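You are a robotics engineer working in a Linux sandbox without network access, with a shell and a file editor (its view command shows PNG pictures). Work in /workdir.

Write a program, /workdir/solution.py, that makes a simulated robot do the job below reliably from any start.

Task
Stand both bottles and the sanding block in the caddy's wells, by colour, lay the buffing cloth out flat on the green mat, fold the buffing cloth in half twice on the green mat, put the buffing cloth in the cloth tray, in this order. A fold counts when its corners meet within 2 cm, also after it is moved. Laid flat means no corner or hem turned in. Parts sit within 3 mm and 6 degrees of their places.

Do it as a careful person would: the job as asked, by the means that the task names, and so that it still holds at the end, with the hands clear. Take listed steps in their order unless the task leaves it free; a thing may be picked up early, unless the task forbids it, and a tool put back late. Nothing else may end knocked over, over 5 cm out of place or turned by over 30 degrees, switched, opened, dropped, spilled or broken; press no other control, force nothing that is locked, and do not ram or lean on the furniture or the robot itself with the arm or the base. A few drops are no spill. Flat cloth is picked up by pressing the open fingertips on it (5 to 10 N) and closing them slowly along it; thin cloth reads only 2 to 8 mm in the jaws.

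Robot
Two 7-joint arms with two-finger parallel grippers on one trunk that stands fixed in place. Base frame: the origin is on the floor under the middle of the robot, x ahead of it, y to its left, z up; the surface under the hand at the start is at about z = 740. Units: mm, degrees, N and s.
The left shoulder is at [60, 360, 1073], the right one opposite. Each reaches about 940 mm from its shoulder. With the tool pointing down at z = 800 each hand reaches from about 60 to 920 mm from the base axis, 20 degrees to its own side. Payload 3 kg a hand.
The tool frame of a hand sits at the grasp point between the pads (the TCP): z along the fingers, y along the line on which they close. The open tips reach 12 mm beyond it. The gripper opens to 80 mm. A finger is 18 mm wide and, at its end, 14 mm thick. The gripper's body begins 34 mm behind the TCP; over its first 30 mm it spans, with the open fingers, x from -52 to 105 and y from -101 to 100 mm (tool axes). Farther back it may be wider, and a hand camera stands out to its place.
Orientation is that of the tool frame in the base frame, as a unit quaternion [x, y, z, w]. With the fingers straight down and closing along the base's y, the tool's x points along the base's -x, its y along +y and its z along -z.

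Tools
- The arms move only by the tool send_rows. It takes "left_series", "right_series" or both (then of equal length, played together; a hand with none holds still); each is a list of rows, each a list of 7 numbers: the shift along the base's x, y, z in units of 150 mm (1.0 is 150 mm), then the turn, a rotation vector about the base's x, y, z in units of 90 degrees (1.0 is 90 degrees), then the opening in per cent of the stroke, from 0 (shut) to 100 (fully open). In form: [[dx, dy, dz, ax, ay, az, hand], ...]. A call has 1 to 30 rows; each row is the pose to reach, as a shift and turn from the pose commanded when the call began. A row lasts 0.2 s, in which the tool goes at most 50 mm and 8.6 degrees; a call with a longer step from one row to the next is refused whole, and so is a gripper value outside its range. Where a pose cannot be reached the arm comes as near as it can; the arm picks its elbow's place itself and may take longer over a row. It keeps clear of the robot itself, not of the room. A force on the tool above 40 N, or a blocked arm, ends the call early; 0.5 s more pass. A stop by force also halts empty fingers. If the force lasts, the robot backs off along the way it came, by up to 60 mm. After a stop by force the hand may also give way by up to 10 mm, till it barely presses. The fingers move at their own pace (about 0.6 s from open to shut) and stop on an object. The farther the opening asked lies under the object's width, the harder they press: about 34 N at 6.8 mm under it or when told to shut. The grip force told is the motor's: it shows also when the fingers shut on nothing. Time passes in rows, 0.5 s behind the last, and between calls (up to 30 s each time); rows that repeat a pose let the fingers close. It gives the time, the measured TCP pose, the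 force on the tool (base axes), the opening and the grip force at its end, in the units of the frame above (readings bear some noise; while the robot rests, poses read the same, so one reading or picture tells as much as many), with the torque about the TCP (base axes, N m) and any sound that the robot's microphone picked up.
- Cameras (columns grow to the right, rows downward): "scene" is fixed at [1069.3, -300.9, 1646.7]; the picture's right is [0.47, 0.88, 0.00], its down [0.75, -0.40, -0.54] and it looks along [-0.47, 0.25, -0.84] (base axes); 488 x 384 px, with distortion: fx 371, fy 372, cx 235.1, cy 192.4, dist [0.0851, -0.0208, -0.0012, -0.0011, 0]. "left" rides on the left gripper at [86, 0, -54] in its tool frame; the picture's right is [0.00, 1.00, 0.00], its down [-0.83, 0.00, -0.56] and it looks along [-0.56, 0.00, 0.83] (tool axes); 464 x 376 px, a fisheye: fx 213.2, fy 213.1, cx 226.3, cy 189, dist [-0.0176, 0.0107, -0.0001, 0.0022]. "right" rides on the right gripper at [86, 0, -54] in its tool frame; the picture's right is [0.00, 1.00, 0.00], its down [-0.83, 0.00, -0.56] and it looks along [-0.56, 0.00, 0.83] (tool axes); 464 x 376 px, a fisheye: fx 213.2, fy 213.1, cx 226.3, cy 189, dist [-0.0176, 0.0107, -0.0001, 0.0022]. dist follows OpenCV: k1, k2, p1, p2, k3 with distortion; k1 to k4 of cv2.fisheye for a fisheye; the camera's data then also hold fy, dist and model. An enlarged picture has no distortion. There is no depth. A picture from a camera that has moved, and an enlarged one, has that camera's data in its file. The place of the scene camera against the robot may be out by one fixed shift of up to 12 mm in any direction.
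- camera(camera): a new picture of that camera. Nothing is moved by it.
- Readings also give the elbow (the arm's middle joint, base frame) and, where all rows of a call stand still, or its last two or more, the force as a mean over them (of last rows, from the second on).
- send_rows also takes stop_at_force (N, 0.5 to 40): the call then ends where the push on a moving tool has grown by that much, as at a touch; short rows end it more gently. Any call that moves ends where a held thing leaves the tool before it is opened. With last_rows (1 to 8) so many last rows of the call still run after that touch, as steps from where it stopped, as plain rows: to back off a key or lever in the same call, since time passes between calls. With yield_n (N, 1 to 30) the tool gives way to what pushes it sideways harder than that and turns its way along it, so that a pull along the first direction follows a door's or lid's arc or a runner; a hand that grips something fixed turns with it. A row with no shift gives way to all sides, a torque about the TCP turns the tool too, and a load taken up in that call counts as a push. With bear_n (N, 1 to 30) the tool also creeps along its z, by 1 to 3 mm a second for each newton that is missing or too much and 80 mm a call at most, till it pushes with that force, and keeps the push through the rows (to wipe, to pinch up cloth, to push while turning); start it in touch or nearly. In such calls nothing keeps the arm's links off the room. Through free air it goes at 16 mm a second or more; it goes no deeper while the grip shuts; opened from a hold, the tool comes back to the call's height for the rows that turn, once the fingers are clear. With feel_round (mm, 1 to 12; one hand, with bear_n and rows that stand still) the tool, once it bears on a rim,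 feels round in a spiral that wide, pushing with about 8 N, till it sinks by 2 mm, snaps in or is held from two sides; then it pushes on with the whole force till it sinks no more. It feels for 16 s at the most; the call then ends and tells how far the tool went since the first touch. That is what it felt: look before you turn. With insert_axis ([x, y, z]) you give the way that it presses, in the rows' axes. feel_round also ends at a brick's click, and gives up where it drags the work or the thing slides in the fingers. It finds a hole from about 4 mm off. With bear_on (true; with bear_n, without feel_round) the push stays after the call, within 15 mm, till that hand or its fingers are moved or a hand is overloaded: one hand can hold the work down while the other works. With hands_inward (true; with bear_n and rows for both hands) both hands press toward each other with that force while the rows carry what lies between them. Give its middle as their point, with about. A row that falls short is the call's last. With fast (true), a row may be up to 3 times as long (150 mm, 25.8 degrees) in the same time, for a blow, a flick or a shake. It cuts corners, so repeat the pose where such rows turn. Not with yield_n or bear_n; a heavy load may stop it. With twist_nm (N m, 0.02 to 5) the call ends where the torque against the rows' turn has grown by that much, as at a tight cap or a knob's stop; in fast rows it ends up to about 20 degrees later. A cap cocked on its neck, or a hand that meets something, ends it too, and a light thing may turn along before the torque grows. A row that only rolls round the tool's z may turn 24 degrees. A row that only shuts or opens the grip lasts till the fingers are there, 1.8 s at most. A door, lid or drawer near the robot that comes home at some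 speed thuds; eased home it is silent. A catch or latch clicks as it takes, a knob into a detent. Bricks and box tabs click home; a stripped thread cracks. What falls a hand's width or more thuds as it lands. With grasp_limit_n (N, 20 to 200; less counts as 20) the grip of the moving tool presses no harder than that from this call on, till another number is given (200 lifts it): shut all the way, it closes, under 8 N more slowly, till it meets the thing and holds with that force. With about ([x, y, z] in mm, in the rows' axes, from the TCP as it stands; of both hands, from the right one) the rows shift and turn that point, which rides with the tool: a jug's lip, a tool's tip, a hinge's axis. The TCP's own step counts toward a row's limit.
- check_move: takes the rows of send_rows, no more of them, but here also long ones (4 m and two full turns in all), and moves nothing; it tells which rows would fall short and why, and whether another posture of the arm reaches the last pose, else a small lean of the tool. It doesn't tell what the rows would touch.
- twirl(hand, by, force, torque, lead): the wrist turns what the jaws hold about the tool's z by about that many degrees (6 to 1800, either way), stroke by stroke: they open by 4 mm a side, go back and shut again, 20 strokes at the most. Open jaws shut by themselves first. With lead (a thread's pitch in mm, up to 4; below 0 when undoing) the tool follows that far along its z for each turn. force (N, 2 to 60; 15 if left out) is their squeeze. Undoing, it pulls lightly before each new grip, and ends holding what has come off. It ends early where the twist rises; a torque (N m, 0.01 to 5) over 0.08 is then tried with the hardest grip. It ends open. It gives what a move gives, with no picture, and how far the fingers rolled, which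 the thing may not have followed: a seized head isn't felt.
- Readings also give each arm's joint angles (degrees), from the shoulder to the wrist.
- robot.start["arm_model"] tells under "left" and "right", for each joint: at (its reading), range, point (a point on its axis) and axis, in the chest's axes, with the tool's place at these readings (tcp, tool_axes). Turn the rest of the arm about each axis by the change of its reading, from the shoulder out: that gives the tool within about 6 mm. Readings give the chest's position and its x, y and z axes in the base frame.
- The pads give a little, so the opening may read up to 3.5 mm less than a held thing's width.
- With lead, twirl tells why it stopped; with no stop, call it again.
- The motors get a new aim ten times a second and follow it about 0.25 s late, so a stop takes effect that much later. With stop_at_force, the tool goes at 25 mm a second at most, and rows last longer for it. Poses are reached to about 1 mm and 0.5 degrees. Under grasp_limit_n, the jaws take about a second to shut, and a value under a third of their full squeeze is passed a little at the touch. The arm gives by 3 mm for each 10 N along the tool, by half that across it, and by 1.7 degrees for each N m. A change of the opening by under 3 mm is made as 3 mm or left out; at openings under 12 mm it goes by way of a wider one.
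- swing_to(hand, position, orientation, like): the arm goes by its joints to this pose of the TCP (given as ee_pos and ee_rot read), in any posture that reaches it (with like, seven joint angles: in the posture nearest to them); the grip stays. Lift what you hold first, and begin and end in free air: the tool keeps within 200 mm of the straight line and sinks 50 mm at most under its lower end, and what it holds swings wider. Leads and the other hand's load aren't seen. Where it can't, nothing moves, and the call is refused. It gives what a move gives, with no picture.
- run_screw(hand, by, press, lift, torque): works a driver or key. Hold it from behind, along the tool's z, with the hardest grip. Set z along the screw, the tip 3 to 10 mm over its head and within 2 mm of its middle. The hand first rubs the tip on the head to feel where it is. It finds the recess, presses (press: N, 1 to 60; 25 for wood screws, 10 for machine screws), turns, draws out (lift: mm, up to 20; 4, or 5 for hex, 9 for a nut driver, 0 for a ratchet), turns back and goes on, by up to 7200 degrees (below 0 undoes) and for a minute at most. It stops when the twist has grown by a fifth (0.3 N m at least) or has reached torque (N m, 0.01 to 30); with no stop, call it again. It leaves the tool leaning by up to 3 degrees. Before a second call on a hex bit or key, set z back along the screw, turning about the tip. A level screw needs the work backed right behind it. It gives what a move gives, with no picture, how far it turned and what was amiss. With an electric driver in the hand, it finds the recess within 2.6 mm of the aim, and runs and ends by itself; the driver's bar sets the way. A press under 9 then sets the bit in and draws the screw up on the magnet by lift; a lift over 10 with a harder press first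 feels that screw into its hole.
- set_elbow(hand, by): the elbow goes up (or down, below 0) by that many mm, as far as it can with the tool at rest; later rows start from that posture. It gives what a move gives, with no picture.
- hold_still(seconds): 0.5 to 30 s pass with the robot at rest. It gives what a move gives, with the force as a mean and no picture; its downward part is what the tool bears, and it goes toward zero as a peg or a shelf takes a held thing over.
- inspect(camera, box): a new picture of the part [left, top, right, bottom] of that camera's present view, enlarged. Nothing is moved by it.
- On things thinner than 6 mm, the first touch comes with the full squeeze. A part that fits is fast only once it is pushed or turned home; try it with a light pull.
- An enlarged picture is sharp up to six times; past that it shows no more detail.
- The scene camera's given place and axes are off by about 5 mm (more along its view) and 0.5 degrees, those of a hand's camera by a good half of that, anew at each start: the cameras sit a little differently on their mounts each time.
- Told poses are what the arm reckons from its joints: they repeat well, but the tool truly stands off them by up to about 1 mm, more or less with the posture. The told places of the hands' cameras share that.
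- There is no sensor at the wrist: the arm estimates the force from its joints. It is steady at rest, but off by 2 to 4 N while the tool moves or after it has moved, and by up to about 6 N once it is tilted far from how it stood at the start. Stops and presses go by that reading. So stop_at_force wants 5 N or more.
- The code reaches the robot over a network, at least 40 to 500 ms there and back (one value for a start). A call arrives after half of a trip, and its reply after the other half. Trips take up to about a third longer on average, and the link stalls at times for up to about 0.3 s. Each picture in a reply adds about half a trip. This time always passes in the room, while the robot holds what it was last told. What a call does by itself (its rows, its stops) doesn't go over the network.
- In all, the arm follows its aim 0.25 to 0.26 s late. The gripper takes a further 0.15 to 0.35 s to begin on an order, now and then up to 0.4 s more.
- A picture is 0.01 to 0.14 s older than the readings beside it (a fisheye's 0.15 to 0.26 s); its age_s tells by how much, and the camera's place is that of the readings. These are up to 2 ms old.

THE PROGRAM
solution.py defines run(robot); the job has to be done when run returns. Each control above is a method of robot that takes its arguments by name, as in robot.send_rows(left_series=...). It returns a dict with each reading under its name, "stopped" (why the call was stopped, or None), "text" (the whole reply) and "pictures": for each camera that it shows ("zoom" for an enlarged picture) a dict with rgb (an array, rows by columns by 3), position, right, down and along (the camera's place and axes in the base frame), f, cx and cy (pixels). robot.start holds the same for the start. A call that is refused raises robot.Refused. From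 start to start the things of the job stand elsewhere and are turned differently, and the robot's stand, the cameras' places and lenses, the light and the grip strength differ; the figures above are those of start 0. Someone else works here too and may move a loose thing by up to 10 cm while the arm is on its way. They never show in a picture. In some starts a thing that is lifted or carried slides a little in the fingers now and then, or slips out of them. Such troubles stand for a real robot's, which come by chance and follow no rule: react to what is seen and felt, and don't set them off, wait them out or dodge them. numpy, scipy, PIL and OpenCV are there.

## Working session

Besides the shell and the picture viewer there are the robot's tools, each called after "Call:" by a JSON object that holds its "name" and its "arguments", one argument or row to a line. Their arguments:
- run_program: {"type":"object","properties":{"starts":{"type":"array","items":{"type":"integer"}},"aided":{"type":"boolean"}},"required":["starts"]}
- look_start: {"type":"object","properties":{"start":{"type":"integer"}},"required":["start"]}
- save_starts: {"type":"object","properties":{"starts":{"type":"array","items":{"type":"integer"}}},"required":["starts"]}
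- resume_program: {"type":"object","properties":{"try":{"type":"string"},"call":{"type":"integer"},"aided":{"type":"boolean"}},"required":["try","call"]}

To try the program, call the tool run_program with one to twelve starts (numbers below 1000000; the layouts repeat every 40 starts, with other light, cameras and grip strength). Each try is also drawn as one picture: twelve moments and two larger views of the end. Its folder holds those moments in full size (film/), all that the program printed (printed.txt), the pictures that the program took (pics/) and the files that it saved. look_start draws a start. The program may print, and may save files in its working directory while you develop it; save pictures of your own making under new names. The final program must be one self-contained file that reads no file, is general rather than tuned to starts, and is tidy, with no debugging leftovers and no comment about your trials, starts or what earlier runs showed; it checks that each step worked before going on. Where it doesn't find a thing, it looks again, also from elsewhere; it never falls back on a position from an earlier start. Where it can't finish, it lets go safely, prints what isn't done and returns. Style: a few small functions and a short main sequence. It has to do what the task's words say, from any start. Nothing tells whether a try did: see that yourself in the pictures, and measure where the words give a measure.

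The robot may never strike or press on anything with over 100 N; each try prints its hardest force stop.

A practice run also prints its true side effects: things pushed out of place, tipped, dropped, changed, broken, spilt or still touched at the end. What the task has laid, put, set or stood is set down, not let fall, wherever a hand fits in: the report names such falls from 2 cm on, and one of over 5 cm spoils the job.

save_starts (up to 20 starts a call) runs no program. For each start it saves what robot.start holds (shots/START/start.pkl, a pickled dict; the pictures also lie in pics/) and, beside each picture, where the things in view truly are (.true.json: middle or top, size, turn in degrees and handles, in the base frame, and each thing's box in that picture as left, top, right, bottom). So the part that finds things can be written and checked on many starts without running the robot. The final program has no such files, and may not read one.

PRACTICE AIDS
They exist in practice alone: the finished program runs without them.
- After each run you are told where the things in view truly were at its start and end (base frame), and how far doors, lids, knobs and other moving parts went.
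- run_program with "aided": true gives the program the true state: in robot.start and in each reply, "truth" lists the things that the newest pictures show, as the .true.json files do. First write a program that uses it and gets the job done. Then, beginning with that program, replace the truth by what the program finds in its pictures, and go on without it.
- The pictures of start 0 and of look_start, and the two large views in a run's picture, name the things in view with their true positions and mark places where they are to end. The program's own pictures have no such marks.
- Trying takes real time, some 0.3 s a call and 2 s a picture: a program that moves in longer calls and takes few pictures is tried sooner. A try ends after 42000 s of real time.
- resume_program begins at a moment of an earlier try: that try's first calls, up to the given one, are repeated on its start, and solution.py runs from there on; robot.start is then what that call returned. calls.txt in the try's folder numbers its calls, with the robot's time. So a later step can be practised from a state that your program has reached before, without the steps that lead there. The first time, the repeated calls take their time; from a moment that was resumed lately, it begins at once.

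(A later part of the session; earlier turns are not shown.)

```bash
cd /workdir; cat src/f_spread.py src/d1_clothsee.py
```

```text
# ---------------------------------------------------------------- spreading the cloth

TIP_GAP = 56.0          # opening for a pinch at a point of the outline
HEM_GAP, HEM_DEPTH = 38.0, 1.3      # scoop at a hem
END = 16                # from a corner to the middle of a scoop, along the hem
SPARE = 42              # the same for a whole hem: a grip would leave the corners curled
WIDTH = CLOTH - 2 * SPARE


class Hem:
    """A straight stretch of the outline that begins at a corner, with the two points at which it would be lifted.
    The side runs anticlockwise if sense is 1."""

    def __init__(self, side, sense, length, whole, cost):
        self.holds = a, b = side[[SPARE, length - SPARE] if whole else [END, length - (END if length > 110 else 8)]]
        self.tip, self.whole, self.cost, self.spots = side[0], whole, cost, None
        self.middle, self.width, self.inward = (a + b) / 2, norm(b - a), sense * left_of(unit(b - a))
        self.angle = 90 + wrap(heading(b - a) - 90, 180)
        self.facing = np.sign(-self.inward @ left_of(way(self.angle)))


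def likely_hems(view, quad):
    """The sides of a cloth that is nearly open; else the straight edges that cast little shadow, unlike folds."""
    if quad.matches(CLOTH - 6, CLOTH - 6, 32):
        for i in range(4):
            a, b = quad.corners[i - 1], quad.corners[i]
            length = int(norm(b - a))
            side = view.outline[np.linalg.norm(np.linspace(a, b, length)[:, None] - view.outline, axis=2).argmin(1)]
            yield Hem(side, 1, length, True, 60 + 2 * (CLOTH - length + norm(side[0] - a) + norm(side[-1] - b)))
    for corner, k in itertools.product(view.corners, (0, 1)):
        side = corner.sides[k]
        far = min(view.corners, key=lambda c: norm(c.tip - side[:int(CLOTH)][-1]))
        span = norm(far.tip - corner.tip)
        bulge = np.abs((side[:int(span) + 1] - corner.tip) @ left_of(unit(far.tip - corner.tip))).max()
        whole = CLOTH - 24 < span < CLOTH + 12 and bulge < 16
        length = int(span) if whole else min(corner.lengths[k], int(CLOTH))
        light = corner.lights[k][8:max(length - 15, 25)].mean()
        if length >= 100 and light > 0.885 and (corner.doubt < 60 or length > 200):
            cost = 0.6 * (CLOTH - length) + 1500 * max(0, 0.95 - light) + corner.doubt + (far.doubt if whole else 80)
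            yield Hem(side, 1 - 2 * k, length, whole, cost)


def step_cost(mat, points):
    """What it costs to have fingertips slide where they could catch the mat's edge."""
    return np.interp(mat.inset(points), (-60, -42, 12, 28), (0, 40, 40, 0)).sum()


def hem_grasp(mat, obstacles, middle, inward, width):
    """The cost and the poses, if there are any, of a scoop with both hands at a hem; they tilt along it where that helps."""
    angle, best = 90 + wrap(heading(inward), 180), (200, None)
    for tilt in (0, 7, -7, 16, -16, 26, -26):
        if best[0] > 25 + abs(tilt):
            spots = pair_poses(middle + (HEM_GAP - SHY) * inward, MAT + 15, angle, width, tilt * way(angle))
            cost = max(strain({h: scooping(q, inward, HEM_DEPTH, gap) for h, q in spots.items()}, obstacles, True)
                       for gap in (HEM_GAP, 0))
            best = (cost + abs(tilt), spots) if cost < min(130, best[0] - abs(tilt)) else best
    return best[0] + step_cost(mat, [middle + s * width / 2 * way(angle) for s in (1, -1)]), best[1]


def hem_options(mat, view, obstacles):
    for hem in likely_hems(view, Quad(view.outline)):
        cost, hem.spots = hem_grasp(mat, obstacles, hem.middle, hem.inward, hem.width)
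        if hem.spots:
            yield cost + hem.cost, hem


def trail_stations(centre, lead, angle, drag, width):
    """Lays a cloth that hangs by its hem, from the lower edge on. Dragging that edge unrolls what is tucked under it."""
    return [pair_poses(centre + run * lead, MAT + z, angle, width) for run, z in
            ((-150 - drag, 320), (-150 - drag, 285), (-125 - drag, 255), (112, 22))]


def overhang(mat, centre, angle, size):
    """How far a rectangle of cloth would stick out over the mat's edge; below zero it lies within."""
    return -mat.inset(put(box_body(*size, 0, 0), [*centre, 0, angle])[:, :2]).min()


def edge_cost(mat, centre, angle):
    return np.interp(overhang(mat, centre, angle, (CLOTH, CLOTH)), (-40, -10, 10, 100), (0, 25, 130, 300))


def easiest_lay(lays, width, obstacles):
    return min(((cost + sum(strain(s, obstacles) for s in trail_stations(*lay, width)[::3]), lay) for cost, lay in lays), key=first)


def next_hem_cost(mat, obstacles, centre, out):
    """How hard it would be to take the hem on one side of a cloth that lies open round a point."""
    aside = np.abs(mat.local(put(box_body(CLOTH, CLOTH, 0, 0), [*centre, 0, heading(out)])[:, :2])[:, 1]).max()
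    return (1.5 * hem_grasp(mat, obstacles, centre + (HALF + 10) * out, -out, WIDTH)[0] + max(0, aside - 200)
            + 0.1 * norm(centre - mat.centre))


def square_lays(mat, hem):
    """Ways to lay the cloth out on the mat by a whole hem, the same side up."""
    for angle, u, v, drag in itertools.product(mat.angle + np.arange(30, 151, 15), (0, -15, -30), (-35, 0, 35), (10, 35, 70)):
        if 40 < angle < 140:
            yield edge_cost(mat, mat.at(u, v), angle) + 0.5 * (70 - drag), (mat.at(u, v), hem.facing * left_of(way(angle)), angle, drag)


def turning_lays(mat, obstacles):
    """Ways to turn the cloth over by a whole hem, so that the opposite hem can be taken next."""
    for angle, u, v in itertools.product(mat.angle + np.array([75, 90, 105]), (0, -15, -35, -110, -140), (-50, -25, 0, 25, 50)):
        cost = next_hem_cost(mat, obstacles, mat.at(u, v), way(angle + 90)) + edge_cost(mat, mat.at(u, v), angle)
        yield cost, (mat.at(u, v), way(angle - 90), angle, 70)


def slanting_lays(mat, obstacles, hem):
    """Ways to lay the cloth by part of a hem so that the held corner's other hem, which hangs straight, can be taken next."""
    for angle, u, v in itertools.product((38, 52, 128, 142), (0, -50, -100, -140), (-40, 0, 40)):
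        out = way(angle) * np.sign((hem.holds[0] - hem.middle) @ way(hem.angle))
        cost = next_hem_cost(mat, obstacles, mat.at(u, v), out)
        for side in (1, -1):
            yield cost + 40 * (side != hem.facing), (mat.at(u, v) + (HALF - norm(hem.tip - hem.middle)) * out, side * left_of(way(angle)), angle, 25)


def trail_by_hem(rig, hem, centre, lead, angle, drag):
    """Scoops up a hem at two points, lifts the cloth clear and lays it down again."""
    lift = [pair_poses(hem.middle + 60 * hem.inward, MAT + 150, hem.angle, hem.width),
            *swing(hem.middle + 90 * hem.inward, hem.angle, centre - (150 + drag) * lead, angle, MAT + 320, hem.width)]
    return (scoop_old(rig, hem.spots, hem.inward, HEM_DEPTH, HEM_GAP) and carry(rig, lift, step=35, hold=5)
            and carry(rig, trail_stations(centre, lead, angle, drag, hem.width)[1:]))


def lane_cost(mat, obstacles, centre, angle):
    """How hard it would be to take the hems that may show once the cloth is drawn out along a line."""
    cost = 2 * max(0, np.abs(mat.local([centre + s * 200 * way(angle) for s in (1, -1)])[:, 1]).max() - 185)
    cost += 4 * max(0, 125 - np.linalg.norm(obstacles - [*(centre + 180 * way(angle)), MAT + 90], axis=1).min())
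    for side, (run, slant, length, chance) in itertools.product((1, -1), ((-190, 45, 130, 0.4), (190, 165, CLOTH, 0.2))):
        along = way(angle + side * slant)
        middle = centre + run * way(angle) + length / 2 * along
        cost += chance * hem_grasp(mat, obstacles, middle, side * np.sign(run) * left_of(along), min(length - 2 * END, WIDTH))[0]
    return cost + 0.1 * norm(centre - mat.centre)


def pinch_points(view, sideways):
    """Places for a pinch, with the way inward and a cost. The cloth is taken by a far corner; but if it is drawn out
    along its diagonal already, by the middle of a side."""
    reach = np.linalg.norm(view.outline - view.centre, axis=1)
    along = (view.outline - view.centre) @ unit(view.outline[reach.argmax()] - view.centre)
    if np.ptp(along) > 345 and view.area < 0.6 * CLOTH ** 2:
        log('  across')
        for i in range(0, len(along), 25):
            if abs(along[i]) < 70:
                yield view.outline[i] - 22 * view.normal[i], -view.normal[i], abs(along[i]) - reach[i]
    else:
        for c in view.corners:
            inset = np.clip(20 / np.tan(np.radians(c.sharpness / 2)), 20, 35) if sideways else 22
            yield c.tip + inset * c.inward, c.inward, max(0, c.sharpness - 90) - norm(c.tip - view.centre) - 300 * np.mean(c.light)


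def tip_options(mat, view, obstacles, lane, variant):
    """Ways to lift the cloth by one point of its outline and to draw it along a lane, so that its farthest corner
    trails behind. The variants differ in how it is pinched and how it is turned as it hangs."""
    lead = way(lane[1])
    start = lane[0] - 210 * lead
    for (xy, inward, extra), hand, flip in itertools.product(pinch_points(view, variant % 2), HANDS, (0, 180)):
        turn = flip + 90 * (variant % 2)
        yaw = yaw_for(hand, xy, heading(inward) + turn)
        cost, spot = min(((awkwardness(hand, q, obstacles) + norm(q[4:6]), q) for q in
                          (resting(pose(xy, 0, yaw, tilt * way(yaw), TIP_GAP), MAT) for tilt in (0, 20, -20))), key=first)
        top = pose(start, MAT + 440, yaw_for(hand, lane[0], heading(-lead) + turn + 55 * (variant // 2 % 3)), gap=0)
        path = [changed(spot, xy=xy + 60 * inward, z=MAT + 260, gap=0), top, changed(top, z=top[2] - 45),
                changed(top, xy=start + 50 * lead, z=top[2] - 85), changed(top, xy=start + 390 * lead, z=MAT + 35)]
        cost += sum(strain({hand: q}, obstacles) + max(0, -SIDE[hand] * q[1] - 100) for q in path[1::3])
        yield cost + extra + step_cost(mat, [xy]), (hand, spot, path)


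def trail_by_tip(rig, hand, spot, path):
    stations = [{hand: q} for q in path]
    return pinch(rig, {hand: spot}, 10) and carry(rig, stations[:2], step=45, hold=5) and carry(rig, stations[2:])


def lies_flat(mat, view):
    on_mat = np.mean(mat.inset(view.plan.points[view.mask.ravel(), :2]) > 0)
    return Quad(view.outline).matches(CLOTH, CLOTH, 14) and min(on_mat, view.area / CLOTH ** 2) > 0.965


def flaws(view, quad):
    """The blunt corners and rolled hems of an open cloth: a point of the edge and the way inward for each."""
    found = [(c, quad.inward(c)) for c in quad.corners if np.linalg.norm(view.outline - c, axis=1).min() > 8]
    curls = view.curls()
    for i in np.argsort(-curls)[:np.sum(curls > 0.2)]:
        middle = min(quad.middles, key=lambda m: norm(m - view.outline[i]))
        inward = unit(quad.centre - middle)
        edge = middle + np.clip((view.outline[i] - middle) @ left_of(inward), 26 - HALF, HALF - 26) * left_of(inward)
        if all(norm(edge - other) > 60 for other, _ in found):
            found.append((edge, inward))
    return found[:4]


def slack_lines(view, quad):
    """The lines across an open cloth that waves have shortened most: by how much, and their two ends."""
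    lines = []
    for k, share in itertools.product((0, 1), (0.09, 0.5, 0.91)):
        c = np.roll(quad.corners, k, axis=0)
        a, b = (view.outline[np.linalg.norm(view.outline - p, axis=1).argmin()] for p in c[[0, 3]] + share * (c[[1, 2]] - c[[0, 3]]))
        lines.append((CLOTH - norm(b - a), a, b))
    log('  slack', [round(line[0]) for line in lines])
    return [line for line in sorted(lines, key=first, reverse=True)[:3] if line[0] > 7]


def smooth_out(rig, mat, tray, view):
    """Unrolls the edges of a cloth that is nearly flat, and draws out its waves. Returns a new view of it."""
    for turn in range(4):
        quad = Quad(view.outline)
        dbg_smooth(rig, view, quad)
        if (not quad.matches(CLOTH - 10, CLOTH - 10, 36) or mat.inset(quad.middles).min() < -15
                or turn > 1 and lies_flat(mat, view)):
            break
        edges, lines = ([], slack_lines(view, quad)) if turn % 2 else (flaws(view, quad), [])
        for edge, inward in edges:
            smooth(rig, edge, inward, HEM_DEPTH)
        for slack, a, b in lines:
            for end, inward in ((a, unit(b - a)), (b, unit(a - b))):
                nudge(rig, end + 24 * inward, inward, -min(slack + 3, 22) * inward, MAT)
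        if edges or lines:
            view = find_cloth(rig, mat, tray)
            dbg(rig, 'topc', view)
    return view


def spread_cloth(rig, mat, tray, corner=None):
    """Lifts and lays the cloth till it lies flat on the mat. A folded cloth is first taken at its open corner.
    Returns its sides."""
    obstacles = rig.obstacles
    lanes = sorted(((mat.at(u, v), mat.angle + turn) for u in (0, -60, -120, -170) for v in (-50, 0, 50)
                    for turn in range(-90, 91, 30)), key=lambda lane: lane_cost(mat, obstacles, *lane))
    missed, by_tip, by_hem, by_whole = [], 0, 0 if corner is None else 99, 0

    def penalty(xy):
        return 170 * sum(norm(xy[:2] - m[:2]) < 45 for m in missed) + (0 if corner is None or by_tip else 9 * norm(xy[:2] - corner))

    for attempt in range(45):
        view = find_cloth(rig, mat, tray)
        dbg(rig, 'top', view)
        view = smooth_out(rig, mat, tray, view)
        if lies_flat(mat, view):
            return Quad(view.outline)
        cost, hem = min(((c + penalty(h.middle), h) for c, h in hem_options(mat, view, obstacles)), key=first, default=(np.inf, None))
        by_hem += 1
        if cost > 330 + 5 * attempt or by_hem > (16 if view.area > 0.8 * CLOTH ** 2 else 3):
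            lane = lanes[by_tip % 3]
            hand, spot, path = min(tip_options(mat, view, obstacles, lane, by_tip), key=lambda o: o[0] + penalty(o[1][1]))[1]
            log('  -> tip', '.', mat.local(lane[0]).round(), round(lane[1] - mat.angle))
            done, place, by_tip, by_hem, by_whole = trail_by_tip(rig, hand, spot, path), spot, by_tip + 1, 0, 0
        else:
            by_whole = (by_whole + 1) % 4 if hem.whole else 0
            lays = turning_lays(mat, obstacles) if by_whole else slanting_lays(mat, obstacles, hem)
            if by_whole % 2:
                lays = itertools.chain(square_lays(mat, hem), ((c + (600 if hem.facing > 0 else 80), lay) for c, lay in lays))
            c2, lay = easiest_lay(lays, hem.width, obstacles)
            log('  ->', ('slant', 'SQUARE', 'turn', 'SQUARE')[by_whole], f'{cost:.0f}w{hem.width:.0f}', hem.middle.round(), round(hem.angle), round(c2), mat.local(lay[0]).round(), round(heading(lay[1])), round(lay[2]), lay[3])
            done, place = trail_by_hem(rig, hem, *lay), hem.middle
        held = [rig.pos(h)[:2] for h in HANDS if rig.aim[h][6] < 1]
        if done:
            let_go(rig, [h for h in HANDS if rig.aim[h][6] < 1])
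        missed = (held if by_hem == 0 and by_tip % 4 != 1 else []) if done else missed + [place]
        put_down(rig, mat)
    raise Failed('the cloth does not lie flat')


# ---------------------------------------------------------------- seeing the cloth

def cloth_mask(plan, mat):
    """The largest orange patch of a map; on the mat, all that is not green belongs to it."""
    hue, sat, val = hsv(cv2.GaussianBlur(plan.rgb, (0, 0), 0.7))
    hue = np.where((val > 0.97) & (hue > 30), np.maximum(hue - 14, 30), hue)      # clipped red looks yellower
    orange = np.where((hue > 8) & (hue < 40) & (val > 0.08) & plan.seen, sat - 0.015 * (hue - 30), 0)
    labels, count = ndimage.label(ndimage.binary_closing(ndimage.binary_opening(orange > 0.62, iterations=2), iterations=5))
    if not count:
        return labels > 0
    core = labels == 1 + np.argmax(np.bincount(labels.ravel())[1:])
    inset = mat.inset(plan.points[:, :2]).reshape(hue.shape)
    green = ndimage.binary_opening((hue > 90) & (hue < 190) & (sat > 0.25) & (inset > -12))
    on_mat = np.zeros(hue.shape, np.uint8)
    if green.any():
        cv2.fillConvexPoly(on_mat, cv2.convexHull(cv2.findNonZero(green.astype(np.uint8))), 1)
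    on_mat = ndimage.binary_erosion(on_mat, iterations=2) | (inset > 10)
    pale = on_mat & ((hue < 70) | (hue > 340)) & (val > 0.12) & (sat > 0.12) & plan.seen
    return ndimage.binary_fill_holes(ndimage.binary_dilation(core, iterations=40, mask=pale | (orange > 0.56)))


def outline_of(plan, mask):
    """The mask's border, anticlockwise, a point every millimetre."""
    found = cv2.findContours(mask.astype(np.uint8), cv2.RETR_EXTERNAL, cv2.CHAIN_APPROX_NONE)[0]
    points = ndimage.gaussian_filter1d(plan.place(max(found, key=len)), 1.5, axis=0, mode='wrap')
    if cv2.contourArea(points.astype(np.float32), True) < 0:
        points = points[::-1]
    points = np.vstack([points, points[:1]])
    run = np.r_[0, np.cumsum(np.linalg.norm(np.diff(points, axis=0), axis=1))]
    return np.stack([np.interp(np.arange(0, run[-1]), run, c) for c in points.T], 1)


def fit_line(points):
    middle = points.mean(0)
    direction = np.linalg.svd(points - middle, full_matrices=False)[2][0]
    return middle, direction * np.sign(direction @ (points[-1] - points[0]))


def straight_run(points, slack=3.5):
    """How many of the points, from the first on, lie along one line."""
    count = 25
    while count + 5 < len(points):
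        middle, direction = fit_line(points[6:count + 5])
        if np.abs((points[6:count + 5] - middle) @ left_of(direction)).max() > slack + count / 100:
            break
        count += 5
    return count


class Corner:
    """A convex point of the outline, with the two edges that leave it."""

    def __init__(self, view, index, sharpness):
        ring = np.roll(view.outline, -index, axis=0)
        self.tip, self.sharpness = ring[0], sharpness
        self.sides = (ring, np.roll(ring[::-1], 1, axis=0))
        self.lengths = [straight_run(side[:340]) for side in self.sides]
        self.ways = [fit_line(side[6:min(n, 70)])[1] for side, n in zip(self.sides, self.lengths)]
        self.angle = (heading(self.ways[1]) - heading(self.ways[0])) % 360
        self.inward = unit(self.ways[0] + self.ways[1])
        self.lights = [np.roll(view.light, -index)[::sign] for sign in (1, -1)]
        self.light = [light[8:max(n - 15, 25)].mean() for light, n in zip(self.lights, self.lengths)]
        self.doubt = min(60, 2 * max(0, abs(self.angle - 90) - 6, sharpness - 105) + 600 * max(0, 0.92 - min(self.light)))


class ClothView:
    """The cloth as seen from above."""

    def __init__(self, plan, mat):
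        self.plan, self.mask = plan, cloth_mask(plan, mat)
        self.area = self.mask.sum() * plan.grain ** 2
        if self.area < 3000:
            raise Failed('the cloth is not in view')
        self.centre = np.array([plan.x[self.mask].mean(), plan.y[self.mask].mean()])
        self.outline = outline_of(plan, self.mask)
        self.whole = ndimage.binary_erosion(plan.seen, iterations=8)[self.mask].all()
        ahead, behind = (np.roll(self.outline, n, axis=0) - self.outline for n in (-14, 14))
        chord = ahead - behind
        self.normal = chord[:, ::-1] * [1, -1] / np.linalg.norm(chord, axis=1, keepdims=True)
        value = cv2.GaussianBlur(plan.rgb[..., 1].astype(np.float32), (0, 0), 1.5)
        near, far = (plan.sample(value, self.outline + d * self.normal) for d in (6, 22))
        self.light = np.clip(near / np.maximum(far, 1), 0, 1.02)
        angle = np.degrees(np.arctan2(behind[:, 1], behind[:, 0]) - np.arctan2(ahead[:, 1], ahead[:, 0])) % 360
        sharp = (angle == ndimage.minimum_filter1d(angle, 25, mode='wrap')) & (angle < 145)
        self.corners = [Corner(self, i, angle[i]) for i in np.flatnonzero(sharp)]

    def curls(self):
        """How unevenly the cloth is lit just inside each point of its outline, as it is where a hem rolls up."""
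        green, inner = self.plan.rgb[..., 1], ndimage.binary_erosion(self.mask, iterations=3).astype(np.float32)
        fine, broad = (cv2.GaussianBlur(green * inner, (0, 0), s) / (cv2.GaussianBlur(inner, (0, 0), s) + 1e-6) for s in (2, 25))
        band = np.array([self.plan.sample(fine / (broad + 1), self.outline - d * self.normal) for d in range(4, 23, 3)])
        return ndimage.uniform_filter1d(np.maximum(band.max(0), 1) - band.min(0), 11, mode='wrap')


class Quad:
    """Four straight sides fitted to an outline; the corners run anticlockwise from the near right one."""

    def __init__(self, outline):
        box = Rect(*np.array(cv2.minAreaRect(outline.astype(np.float32)), object)[[0, 2, 1]])
        corners = np.array([box.at(*(box.size / 2 * s)) for s in ((-1, -1), (1, -1), (1, 1), (-1, 1))])
        normals, offsets = [], []
        for a, b in zip(corners, np.roll(corners, -1, axis=0)):
            along, across = (outline - (a + b) / 2) @ unit(b - a), (outline - a) @ left_of(unit(b - a))
            near = outline[(np.abs(along) < 0.36 * norm(b - a)) & (across < 35)]
            point, direction = fit_line(near if len(near) > 0.4 * norm(b - a) else np.array([a, b]))
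            normals.append(left_of(direction))
            offsets.append(left_of(direction) @ point)
        self.corners = np.array([np.linalg.lstsq([normals[i - 1], normals[i]], [offsets[i - 1], offsets[i]])[0]
                                 for i in range(4)])
        self.outline, self.centre = outline, self.corners.mean(0)
        self.middles = (self.corners + np.roll(self.corners, -1, axis=0)) / 2
        self.spans = sorted(np.linalg.norm(self.middles[:2] - self.middles[2:], axis=1))
        self.blunt = max(np.linalg.norm(outline - c, axis=1).min() for c in self.corners)
        self.ragged = max(abs(cv2.pointPolygonTest(self.corners.astype(np.float32), p, True)) for p in outline[::3])
        log('  quad', self.corners.round().astype(int).tolist(), np.round(self.spans), round(self.blunt, 1), round(self.ragged, 1))

    def inward(self, xy):
        """The way into the cloth from the corner that is nearest to a point."""
        corners = np.roll(self.corners, -np.linalg.norm(self.corners - xy, axis=1).argmin(), axis=0)
        return unit(unit(corners[1] - corners[0]) + unit(corners[3] - corners[0]))

    def matches(self, short, long, slack):
        return max(*np.abs(np.subtract(self.spans, (short, long))), self.blunt, self.ragged) < slack


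def look_down(rig, hand, xy, half, turn=0, height=1.9):
    """An enlarged picture of the bench round a point, taken from above."""
    out = outward(hand, xy)
    for lean in range(-12, 40, 4):
        q = view_pose([*xy, MAT], max(height * half, 320), heading(out) - SIDE[hand] * turn, (lean + turn / 5) * out)
        if stretch(hand, q) < ARM_SPAN:
            break
    make_way(rig, hand)
    rig.move({hand: [changed(rig.aim[hand], z=max(rig.aim[hand][2], 950)), q]}, hold=1)
    rig.settle(hand)
    return picture(rig, hand, put(box_body(2 * half, 2 * half, 0, 0), [*xy, MAT, q[3]]))


def measure_mat(rig, hand, mat):
    """Views the mat from three sides, which also tells how the camera sits on the hand."""
    cams = [look_down(rig, hand, mat.centre, 260, *view) for view in ((150, 1.7), (75, 1.3), (0, 1.9))]
    views = [(cam, colour_mask(cam['rgb'], 'green'), box_body(*MAT_SIZE, 0, MAT - BENCH)) for cam in cams]
    place, share, mount = fit(views, [*mat.centre, BENCH, mat.angle], (16, 8, 4, 2), with_mount=True)
    log('mat', hand, place.round(1).tolist(), round(share, 2), mount.round(2).tolist())
    if share < 0.5:
        return mat
    rig.mount[hand] += mount
    return Rect(place, place[3], MAT_SIZE)


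def see_cloth(rig, mat, xy, half=235):
    return ClothView(Plan(look_down(rig, nearer_hand(xy), xy, half), xy, half + 40, MAT + 2), mat)


def find_cloth(rig, mat, tray):
    """A view of the whole cloth; it is looked for on the mat first, then round it."""
    for xy in (mat.at(-30, 0), tray.centre, mat.at(-230, 0), 2 * mat.centre - tray.centre, mat.at(150, 0)):
        try:
            view = see_cloth(rig, mat, xy)
            return view if view.whole else see_cloth(rig, mat, view.centre, 270)
        except Failed:
            continue
    raise Failed('the cloth was not found')
```

```bash
cd /workdir; cat src/a_core.py; cat dev/dbg.py dev/r.sh dev/o1.py dev/o3.py
```

```text
import itertools

import cv2
import numpy as np
from scipy import ndimage, optimize, signal
from scipy.spatial.transform import Rotation as Rot

HANDS = ('left', 'right')
SIDE = {'left': 1, 'right': -1}
OTHER = {'left': 'right', 'right': 'left'}
SHOULDER = {h: np.array([60.0, 360.0 * SIDE[h], 1073.0]) for h in HANDS}
UPPER_ARM, FOREARM = 327.0, 393.0
ARM_SPAN = 703.0        # shoulder to wrist, a little short of the stretched arm
TIP = 12.0              # fingertips beyond the TCP
BENCH = 740.0
MAT, MAT_SIZE = 742.0, (380.0, 400.0)
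CLOTH = 296.0           # side of the square cloth
HALF = CLOTH / 2
TRAY_SIZE, TRAY_FLOOR, TRAY_RIM = 210.0, 744.0, 765.0
OVER, CLEAR = 900.0, 1190.0     # TCP heights above the filled caddy, and above everything on the bench
LENS = np.array([86.0, 0.0, -54.0])     # hand camera in the tool frame
BODY = np.array([[(-23, -102, -105), (23, 102, -34)],       # boxes round the gripper, its camera and the wrist
                 [(-53, -24, -105), (105, 24, -49)], [(-62, -62, -280), (62, 62, -105)]])


class Failed(Exception):
    """A step could not be done."""


def require(condition, problem):
    if not condition:
        raise Failed(problem)


# ---------------------------------------------------------------- geometry

def first(entry):
    return entry[0]


def norm(v):
    return float(np.linalg.norm(v))


def unit(v):
    return np.asarray(v, float) / (norm(v) + 1e-9)


def wrap(angle, period=360):
    return (angle + period / 2) % period - period / 2


def heading(v):
    return float(np.degrees(np.arctan2(v[1], v[0])))


def way(angle):
    return np.array([np.cos(np.radians(angle)), np.sin(np.radians(angle))])


def left_of(v):
    return np.array([-v[1], v[0]])


class Rect:
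    """A rectangle on the bench; its axis u points away from the robot, v to the left."""

    def __init__(self, centre, angle, size):
        quarter = round(angle / 90)
        self.centre, self.angle = np.asarray(centre[:2], float), angle - 90 * quarter
        self.size = np.array(size[::-1] if quarter % 2 else size, float)
        self.axes = np.array([way(self.angle), way(self.angle + 90)])

    def at(self, u, v):
        return self.centre + np.array([u, v]) @ self.axes

    def local(self, xy):
        return (np.asarray(xy) - self.centre) @ self.axes.T

    def inset(self, xy):
        """How far inside the border points lie."""
        return (self.size / 2 - np.abs(self.local(xy))).min(-1)


def pose(xy, z, yaw=0.0, lean=(0, 0), gap=80.0):
    """A hand's pose: place, turn about the vertical, the way the fingers lean (degrees), opening."""
    return np.array([xy[0], xy[1], z, yaw, lean[0], lean[1], gap], float)


def changed(q, xy=None, z=None, yaw=None, lean=None, gap=None):
    q = q.copy()
    for where, value in ((slice(0, 2), xy), (2, z), (3, yaw), (slice(4, 6), lean), (6, gap)):
        if value is not None:
            q[where] = value
    return q


def tool_rot(q):
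    return (Rot.from_rotvec([q[5], -q[4], 0], degrees=True) * Rot.from_euler('z', q[3], degrees=True)
            * Rot.from_quat([0, 1, 0, 0]))


def finger_way(q):
    tilt = np.radians(np.hypot(q[4], q[5]))
    return np.array([*unit(q[4:6]) * np.sin(tilt), -np.cos(tilt)])


def outward(hand, xy):
    return unit(np.asarray(xy[:2]) - SHOULDER[hand][:2])


def nearer_hand(xy):
    return 'left' if xy[1] > 0 else 'right'


def stretch(hand, q):
    """Distance from the shoulder to the wrist that a pose needs."""
    axis = finger_way(q)
    v = q[:3] - 207 * axis - SHOULDER[hand]
    along = v @ axis
    return float(np.hypot(along, norm(v - along * axis) - 88))


def wrist_bend(hand, q):
    """Angle between the forearm and the fingers; near zero the wrist would have to spin round."""
    lean = q[4:6] @ outward(hand, q)
    wrist = [norm(q[:2] - SHOULDER[hand][:2]), q[2] - SHOULDER[hand][2]] + 207 * way(90 + lean) - 88 * way(lean)
    cosine = (norm(wrist) ** 2 + FOREARM ** 2 - UPPER_ARM ** 2) / (2 * norm(wrist) * FOREARM)
    return 78 + heading(wrist) - np.degrees(np.arccos(min(cosine, 1))) - lean


def body_height(q):
    """How high the lowest point of the hand, fingers apart, is over the bench."""
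    return q[2] - BENCH + (BODY * tool_rot(q).as_matrix()[2]).min(1).sum(1).min()


def leaned_out(hand, q, span=ARM_SPAN):
    """The pose with the fingers leaning outward as far as the arm's length calls for, and lifted if it has to be."""
    best = q
    for extra in range(1, 60):
        if stretch(hand, best) <= span:
            break
        trial = changed(q, lean=q[4:6] + extra * outward(hand, q))
        if stretch(hand, trial) > stretch(hand, best):
            break
        best = trial
    return q if best is q else changed(best, z=q[2] + max(0, 8 - body_height(best)))


def easy_yaw(hand, xy):
    """The yaw at which the last joint is in the middle of its range."""
    return heading(outward(hand, xy)) - 45 * SIDE[hand]


def yaw_for(hand, xy, yaw, period=360):
    return easy_yaw(hand, xy) + wrap(yaw - easy_yaw(hand, xy), period)


def clearance(q, points):
    """How near the hand comes to any of the points and, fingers apart, to the bench."""
    local = (points - q[:3]) @ tool_rot(q).as_matrix()
    local[:, 1] = np.abs(local[:, 1])
    pad = q[6] / 2
    boxes = np.array([[(-9, pad, -12), (9, pad + 15, TIP)], [(-12, pad, -34), (12, pad + 28, -12)], *BODY])
    outside = np.maximum(boxes[:, None, 0] - local, local - boxes[:, None, 1])
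    return float(min(body_height(q), (np.linalg.norm(np.maximum(outside, 0), axis=2) + np.minimum(outside.max(2), 0)).min()))


def awkwardness(hand, q, obstacles):
    """A cost that is small for a roomy pose in easy reach, and over 100 for one that cannot be taken."""
    room, far = clearance(q, obstacles), stretch(hand, q)
    twist = abs(q[3] - easy_yaw(hand, q))
    return (max(0, 20 - room) + 30 * max(0, 6 - room) + 0.2 * max(0, far - ARM_SPAN + 25) + 20 * max(0, far - ARM_SPAN)
            + 0.02 * twist + 4 * max(0, twist - 140) + 2 * max(0, 18 - wrist_bend(hand, q)))


# ---------------------------------------------------------------- the arms

def row(position, rotation, q):
    """The row that takes a hand from a position and rotation to a pose."""
    return [*((q[:3] - position) / 150).tolist(), *((tool_rot(q) * rotation.inv()).as_rotvec(degrees=True) / 90).tolist(),
            float(np.clip(q[6] / 0.8, 0, 100))]


class Rig:
    """Moves the hands through absolute poses and keeps the newest readings."""

    def __init__(self, robot):
        self.robot = robot
        self.read = robot.start
        self.mount = {h: np.zeros(6) for h in HANDS}
        self.obstacles = np.zeros((1, 3))
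        self.aim = {h: self.measured(h, min(self.opening(h), 80.0)) for h in HANDS}

    def pos(self, hand):
        return np.array(self.read[hand + '_ee_pos'], float)

    def rot(self, hand):
        return Rot.from_quat(self.read[hand + '_ee_rot'])

    def opening(self, hand):
        return float(self.read[hand + '_opening'])

    def measured(self, hand, gap):
        p, axis = self.pos(hand), self.rot(hand).apply([0, 0, 1])
        q = pose(p, p[2], 0, unit(axis[:2]) * np.degrees(np.arccos(np.clip(-axis[2], -1, 1))), gap)
        roll = (tool_rot(q).inv() * self.rot(hand)).as_rotvec(degrees=True)[2]
        return changed(q, yaw=yaw_for(hand, p, -roll))

    def trace(self, ways, step, span):
        """Poses, one a row, along straight lines through each hand's waypoints."""
        now = {h: self.measured(h, self.aim[h][6]) for h in ways}
        rows = {h: [] for h in ways}
        for i in range(max(len(w) for w in ways.values())):
            goal = {h: w[min(i, len(w) - 1)] for h, w in ways.items()}
            part = np.linspace(0, 1, 41)
            fine = {h: np.array([leaned_out(h, now[h] + (goal[h] - now[h]) * t, span) if t else now[h] for t in part])
                    for h in ways}
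            cost = np.full(40, 1e-4)
            for path in fine.values():
                d = np.diff(path, axis=0)
                turn = np.hypot(d[:, 3], np.hypot(d[:, 4], d[:, 5])) + 0.3 * np.hypot(d[:, 4], d[:, 5])
                cost = np.maximum(cost, np.maximum(np.linalg.norm(d[:, :3], axis=1) / step, turn / 7.8))
            run = np.r_[0, np.cumsum(cost)]
            marks = np.linspace(0, run[-1], int(np.ceil(run[-1])) + 1)[1:]
            for h, path in fine.items():
                rows[h] += list(np.array([np.interp(marks, run, column) for column in path.T]).T)
                now[h] = path[-1]
        return rows

    def move(self, ways, step=45.0, hold=0, exact=False, **options):
        """ways: {hand: [pose, ...]}. Unless exact, far hands lean outward. Returns why it was stopped, or None."""
        rows = {h: r + [r[-1]] * hold for h, r in self.trace(ways, step, np.inf if exact else ARM_SPAN).items()}
        for h in ways:
            least = min(1, clearance(self.measured(h, self.aim[h][6]), self.obstacles) - 1)
            if min(clearance(q, self.obstacles) for q in rows[h]) < least:
                log('  NO ROOM', h, min(rows[h], key=lambda q: clearance(q, self.obstacles)).round().tolist())
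                return 'no room'
        base = {h: (self.pos(h), self.rot(h)) for h in ways}
        self.aim.update({h: w[-1].copy() for h, w in ways.items()})
        for begin in range(0, len(next(iter(rows.values()))), 30):
            series = {}
            for h in ways:
                part, (p, r) = rows[h][begin:begin + 30], base[h]
                series[h + '_series'] = [row(p, r, q) for q in part]
                base[h] = (part[-1][:3], tool_rot(part[-1]))
            self.read = self.robot.send_rows(**series, **options)
            if self.read['stopped'] or any(norm(self.pos(h) - base[h][0]) > 9 for h in ways):
                return self.read['stopped'] or 'out of reach'
        return None

    def rise(self, hand, z):
        return self.move({hand: [changed(self.measured(hand, self.aim[hand][6]), z=z)]}, step=25, exact=True)

    def settle(self, hand, elbow=0):
        """In free air, swings an arm that is wound up or short of its aim into a plain posture,
        with the elbow this far inward."""
        joints, q = self.read[hand + '_joint angles'], leaned_out(hand, self.aim[hand])
        if abs(joints[2] + elbow) > 18 or abs(joints[4]) > 80 or norm(self.pos(hand) - q[:3]) > 9:
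            out = heading(outward(hand, q))
            plain = [elbow - SIDE[hand] * out, joints[1], -elbow, joints[3], 0, 70, float(SIDE[hand] * (q[3] - out))]
            t = self.read['t']  # DBG
            try:
                self.read = self.robot.swing_to(hand=hand, position=q[:3].tolist(),
                                                orientation=tool_rot(q).as_quat().tolist(), like=plain)
            except self.robot.Refused:
                self.aim[hand] = self.measured(hand, q[6])
            log('settle', hand, joints, '->', self.read[hand + '_joint angles'], round(self.read['t'] - t, 1), self.read['stopped'])

    def grip(self, hands, gaps, **options):
        """Takes the fingers through these openings, a row each, with the hands at rest."""
        rows = [[0, 0, 0, 0, 0, 0, float(g / 0.8)] for g in gaps]
        self.read = self.robot.send_rows(**{h + '_series': rows for h in hands}, **options)
        for h in hands:
            self.aim[h][6] = gaps[-1]
        return self.read['stopped']


def parked(hand):
    return pose((440, 420 * SIDE[hand]), CLEAR)


def park(rig, hands=HANDS):
    rig.move({h: [changed(rig.aim[h], z=max(rig.aim[h][2], OVER)), parked(h)] for h in hands})
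    for hand in hands:
        rig.settle(hand)


def make_way(rig, hand):
    """Parks the other hand, unless it is parked. This one draws back with it, as it may stand in its way."""
    if norm(rig.aim[OTHER[hand]][:3] - parked(OTHER[hand])[:3]) > 1:
        park(rig)


import pickle, time
_n = [0]
_T0 = time.time()
def log(*a):
    with open('log.txt', 'a') as f: print(*a, file=f)
def truth(r, name, key=None):
    for t in r.get('truth', []):
        if t['name'] == name and (key is None or key in t): return t
def dbg(rig, name, view=None):
    _n[0] += 1; n = f'd{_n[0]:02d}_{name}'
    if view is None:
        c = np.mean([rig.pos(h) for h in HANDS if rig.aim[h][6] < 1] or [np.array([650, 0, 800])], 0)
        r = rig.robot.inspect(camera='scene', box=_box(rig, put(box_body(340, 340, 742, c[2] + 30), [c[0], c[1], 0, 0])))
        cv2.imwrite(n + '.png', r['pictures']['zoom']['rgb'][:, :, ::-1]); t = truth(r, 'buffing cloth')
    else:
        t = rig.__dict__.get('truth_cloth')
        pickle.dump((view.plan.cam, t, view.plan.origin + view.plan.x.shape[0] * view.plan.grain / 2, rig.__dict__.get('mat_dbg')), open(n + '.pkl', 'wb'))
    log(n, 't', rig.read['t'], 'call', rig.robot.calls, [rig.opening(h) for h in HANDS], t and np.array(t['own_corners']).astype(int).tolist(), t and t['lies_open'])
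def _box(rig, pts):
    uv = project(rig.robot.start['pictures']['scene'], pts)
    return [int(v) for v in (*np.clip(uv.min(0), 0, [450, 350]), *np.clip(uv.max(0), 30, [488, 384]))]
class Spy:
    """counts calls, logs stops, keeps the truth"""
    def __init__(s, robot):
        s._r = robot; s.start = robot.start; s.Refused = robot.Refused; s.calls = 0; s.rig = None; s.T = {}; s.keep(robot.start)
        if 'scene' not in s.start.get('pictures', {}) or 'left' not in s.start['pictures'] or 'right' not in s.start['pictures']:
            s.start = dict(s.start); s.start['pictures'] = {}
            for c in ('scene', 'left', 'right'):
                r = robot.camera(camera=c); s.start['pictures'][c] = r['pictures'][c]; s.calls += 1
                s.start['truth'] = s.start.get('truth', []) + r.get('truth', [])
            if 'left_ee_pos' not in s.start:
                r = robot.hold_still(seconds=0.5); s.calls += 1
                s.start.update({k: v for k, v in r.items() if k not in ('pictures', 'truth')})
    def keep(s, r):
        for t in r.get('truth', []): s.T[t['name'] + ('_top' if 'top' in t else '')] = t
    def __getattr__(s, name):
        f = getattr(s._r, name)
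        def g(**kw):
            r = f(**kw); s.calls += 1
            if r.get('stopped'): log('  STOP call', s.calls, r["stopped"][:230])
            if name == 'send_rows':
                extra = [l for l in r['text'].split('\n') if not l.startswith(('t:', 'left_', 'right_', 'chest', 'left joints', 'right joints', 'stop'))]
                if extra: log('  call', s.calls, ' | '.join(extra)[:260])
            if s.rig is not None and truth(r, 'buffing cloth'): s.rig.truth_cloth = truth(r, 'buffing cloth')
            s.last = r; s.keep(r)
            return r
        return g
def dbg_pic(rig, name):
    _n[0] += 1; n = f'p{_n[0]:02d}_{name}'
    (k, cam), = rig.robot.last['pictures'].items()
    pickle.dump((cam, dict(rig.robot.T), {k: v for k, v in rig.read.items() if k not in ('pictures', 'truth')}, dict(rig.mount)), open(n + '.pkl', 'wb'))
    log(n, 't', rig.read['t'], 'call', rig.robot.calls, [rig.read[h + '_joint angles'] for h in HANDS if rig.pos(h)[2] < 1100])
def snap(rig, hand, name, half=60):
    _n[0] += 1; n = f'd{_n[0]:02d}_{name}'
    cam = picture(rig, hand, put(box_body(2*half, 2*half, -half, half/2), [*rig.pos(hand), rig.aim[hand][3]]) if half else None)
    cv2.imwrite(n + '.png', cam['rgb'][::-1, ::-1, ::-1]); t = truth(rig.robot.last, 'buffing cloth')
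    log(n, 'call', rig.robot.calls, [rig.opening(h) for h in HANDS], [rig.pos(h).round().tolist() for h in HANDS], t and np.array(t['own_corners']).astype(int).tolist())
def corners(rig):
    return np.array(rig.robot.T['buffing cloth']['own_corners'])
def dbg_near(rig, plan, mask):
    _n[0] += 1; n = f'd{_n[0]:02d}_near'; im = plan.rgb[:, :, ::-1].copy()
    im[mask & ~ndimage.binary_erosion(mask)] = 255
    t = truth(rig.robot.last, 'buffing cloth')
    for k in (t['own_corners'] if t else []): cv2.circle(im, tuple(((np.array(k[:2]) - plan.origin) / plan.grain).astype(int).tolist()), 2, (255, 0, 255), 1)
    cv2.circle(im, (100, 100), 17, (255, 255, 0), 1)
    cv2.imwrite(n + '.png', im); log(n, 'call', rig.robot.calls, [rig.opening(h) for h in HANDS], t and np.array(t['own_corners']).astype(int).tolist())
def spread_of(rig):
    if 'buffing cloth' not in rig.robot.T: return None
    C = corners(rig); D = C[:, None] - C; return round(float(np.linalg.norm(D[..., :2], axis=2).max())), round(float(np.linalg.norm(D, axis=2).max()))
#!/bin/bash
for d in runs/$1_start*; do echo -n "== ${d#*start} $(grep -c '  -> ' $d/log.txt)r "; grep -E 'RESULT (flat|strip|fold2|dropped|square|think|tray|FAILED|DONE)' $d/log.txt | sed -e 's/RESULT //' -e 's/ | given.*//' -e 's/flat.* \(0\.[0-9]*\|1\.0\) .* call \([0-9]*\).*/F\1/' -e 's/strip//; s/dropped [^ ]*/D/; s/the corners of the folded cloth are//' -e 's/square/SQ/' -e 's/^tray/T/' -e 's/think /~/' -e 's/fold2 [a-z]* [0-9]*/f/; s/ @.*//' -e 's/ real.*//' | cut -c1-70 | tr '\n' ';' | sed -e 's/ *;/;/g; s/;~/~/g'; echo; done
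def run(robot):
    rig,mat=begin(robot); tray=rig.tray; side=rig.side=int(np.sign(mat.local(tray.centre)[1]))
    sheet=Quad(find_cloth(rig,mat,tray).outline); dbg_flat(rig,mat,sheet,side)
    try:
        ends=fold_once(rig,mat,sheet,side); folded=fold_again(rig,mat,ends); stow(rig,mat,tray,*folded); dbg_done(rig)
    except Failed as e: log('RESULT FAILED',e)
def dbg_smooth(rig,view,quad):
    if time.time()-_T0>1300: raise Failed('time')
    if quad.matches(CLOTH - 10, CLOTH - 10, 36): log('RESULT smooth',len(flaws(view,quad)),f'curl {view.curls().max():.2f} area {view.area/CLOTH**2:.3f}',round(quad.blunt),round(quad.ragged),rig.truth_cloth['lies_open'],rig.truth_cloth['top_z'],f'd{_n[0]}','@',rig.robot.calls)
def run(robot):
    rig,mat=begin(robot); tray=rig.tray
    try:
        for hand in HANDS: mat=measure_mat(rig,hand,mat)
        corner=None
        while time.time()-_T0<900:
            sheet=spread_cloth(rig,mat,tray,corner); dbg_flat(rig,mat,sheet,1); corner=sheet.corners[0]
    except Failed as e: log('RESULT FAILED',e)
```

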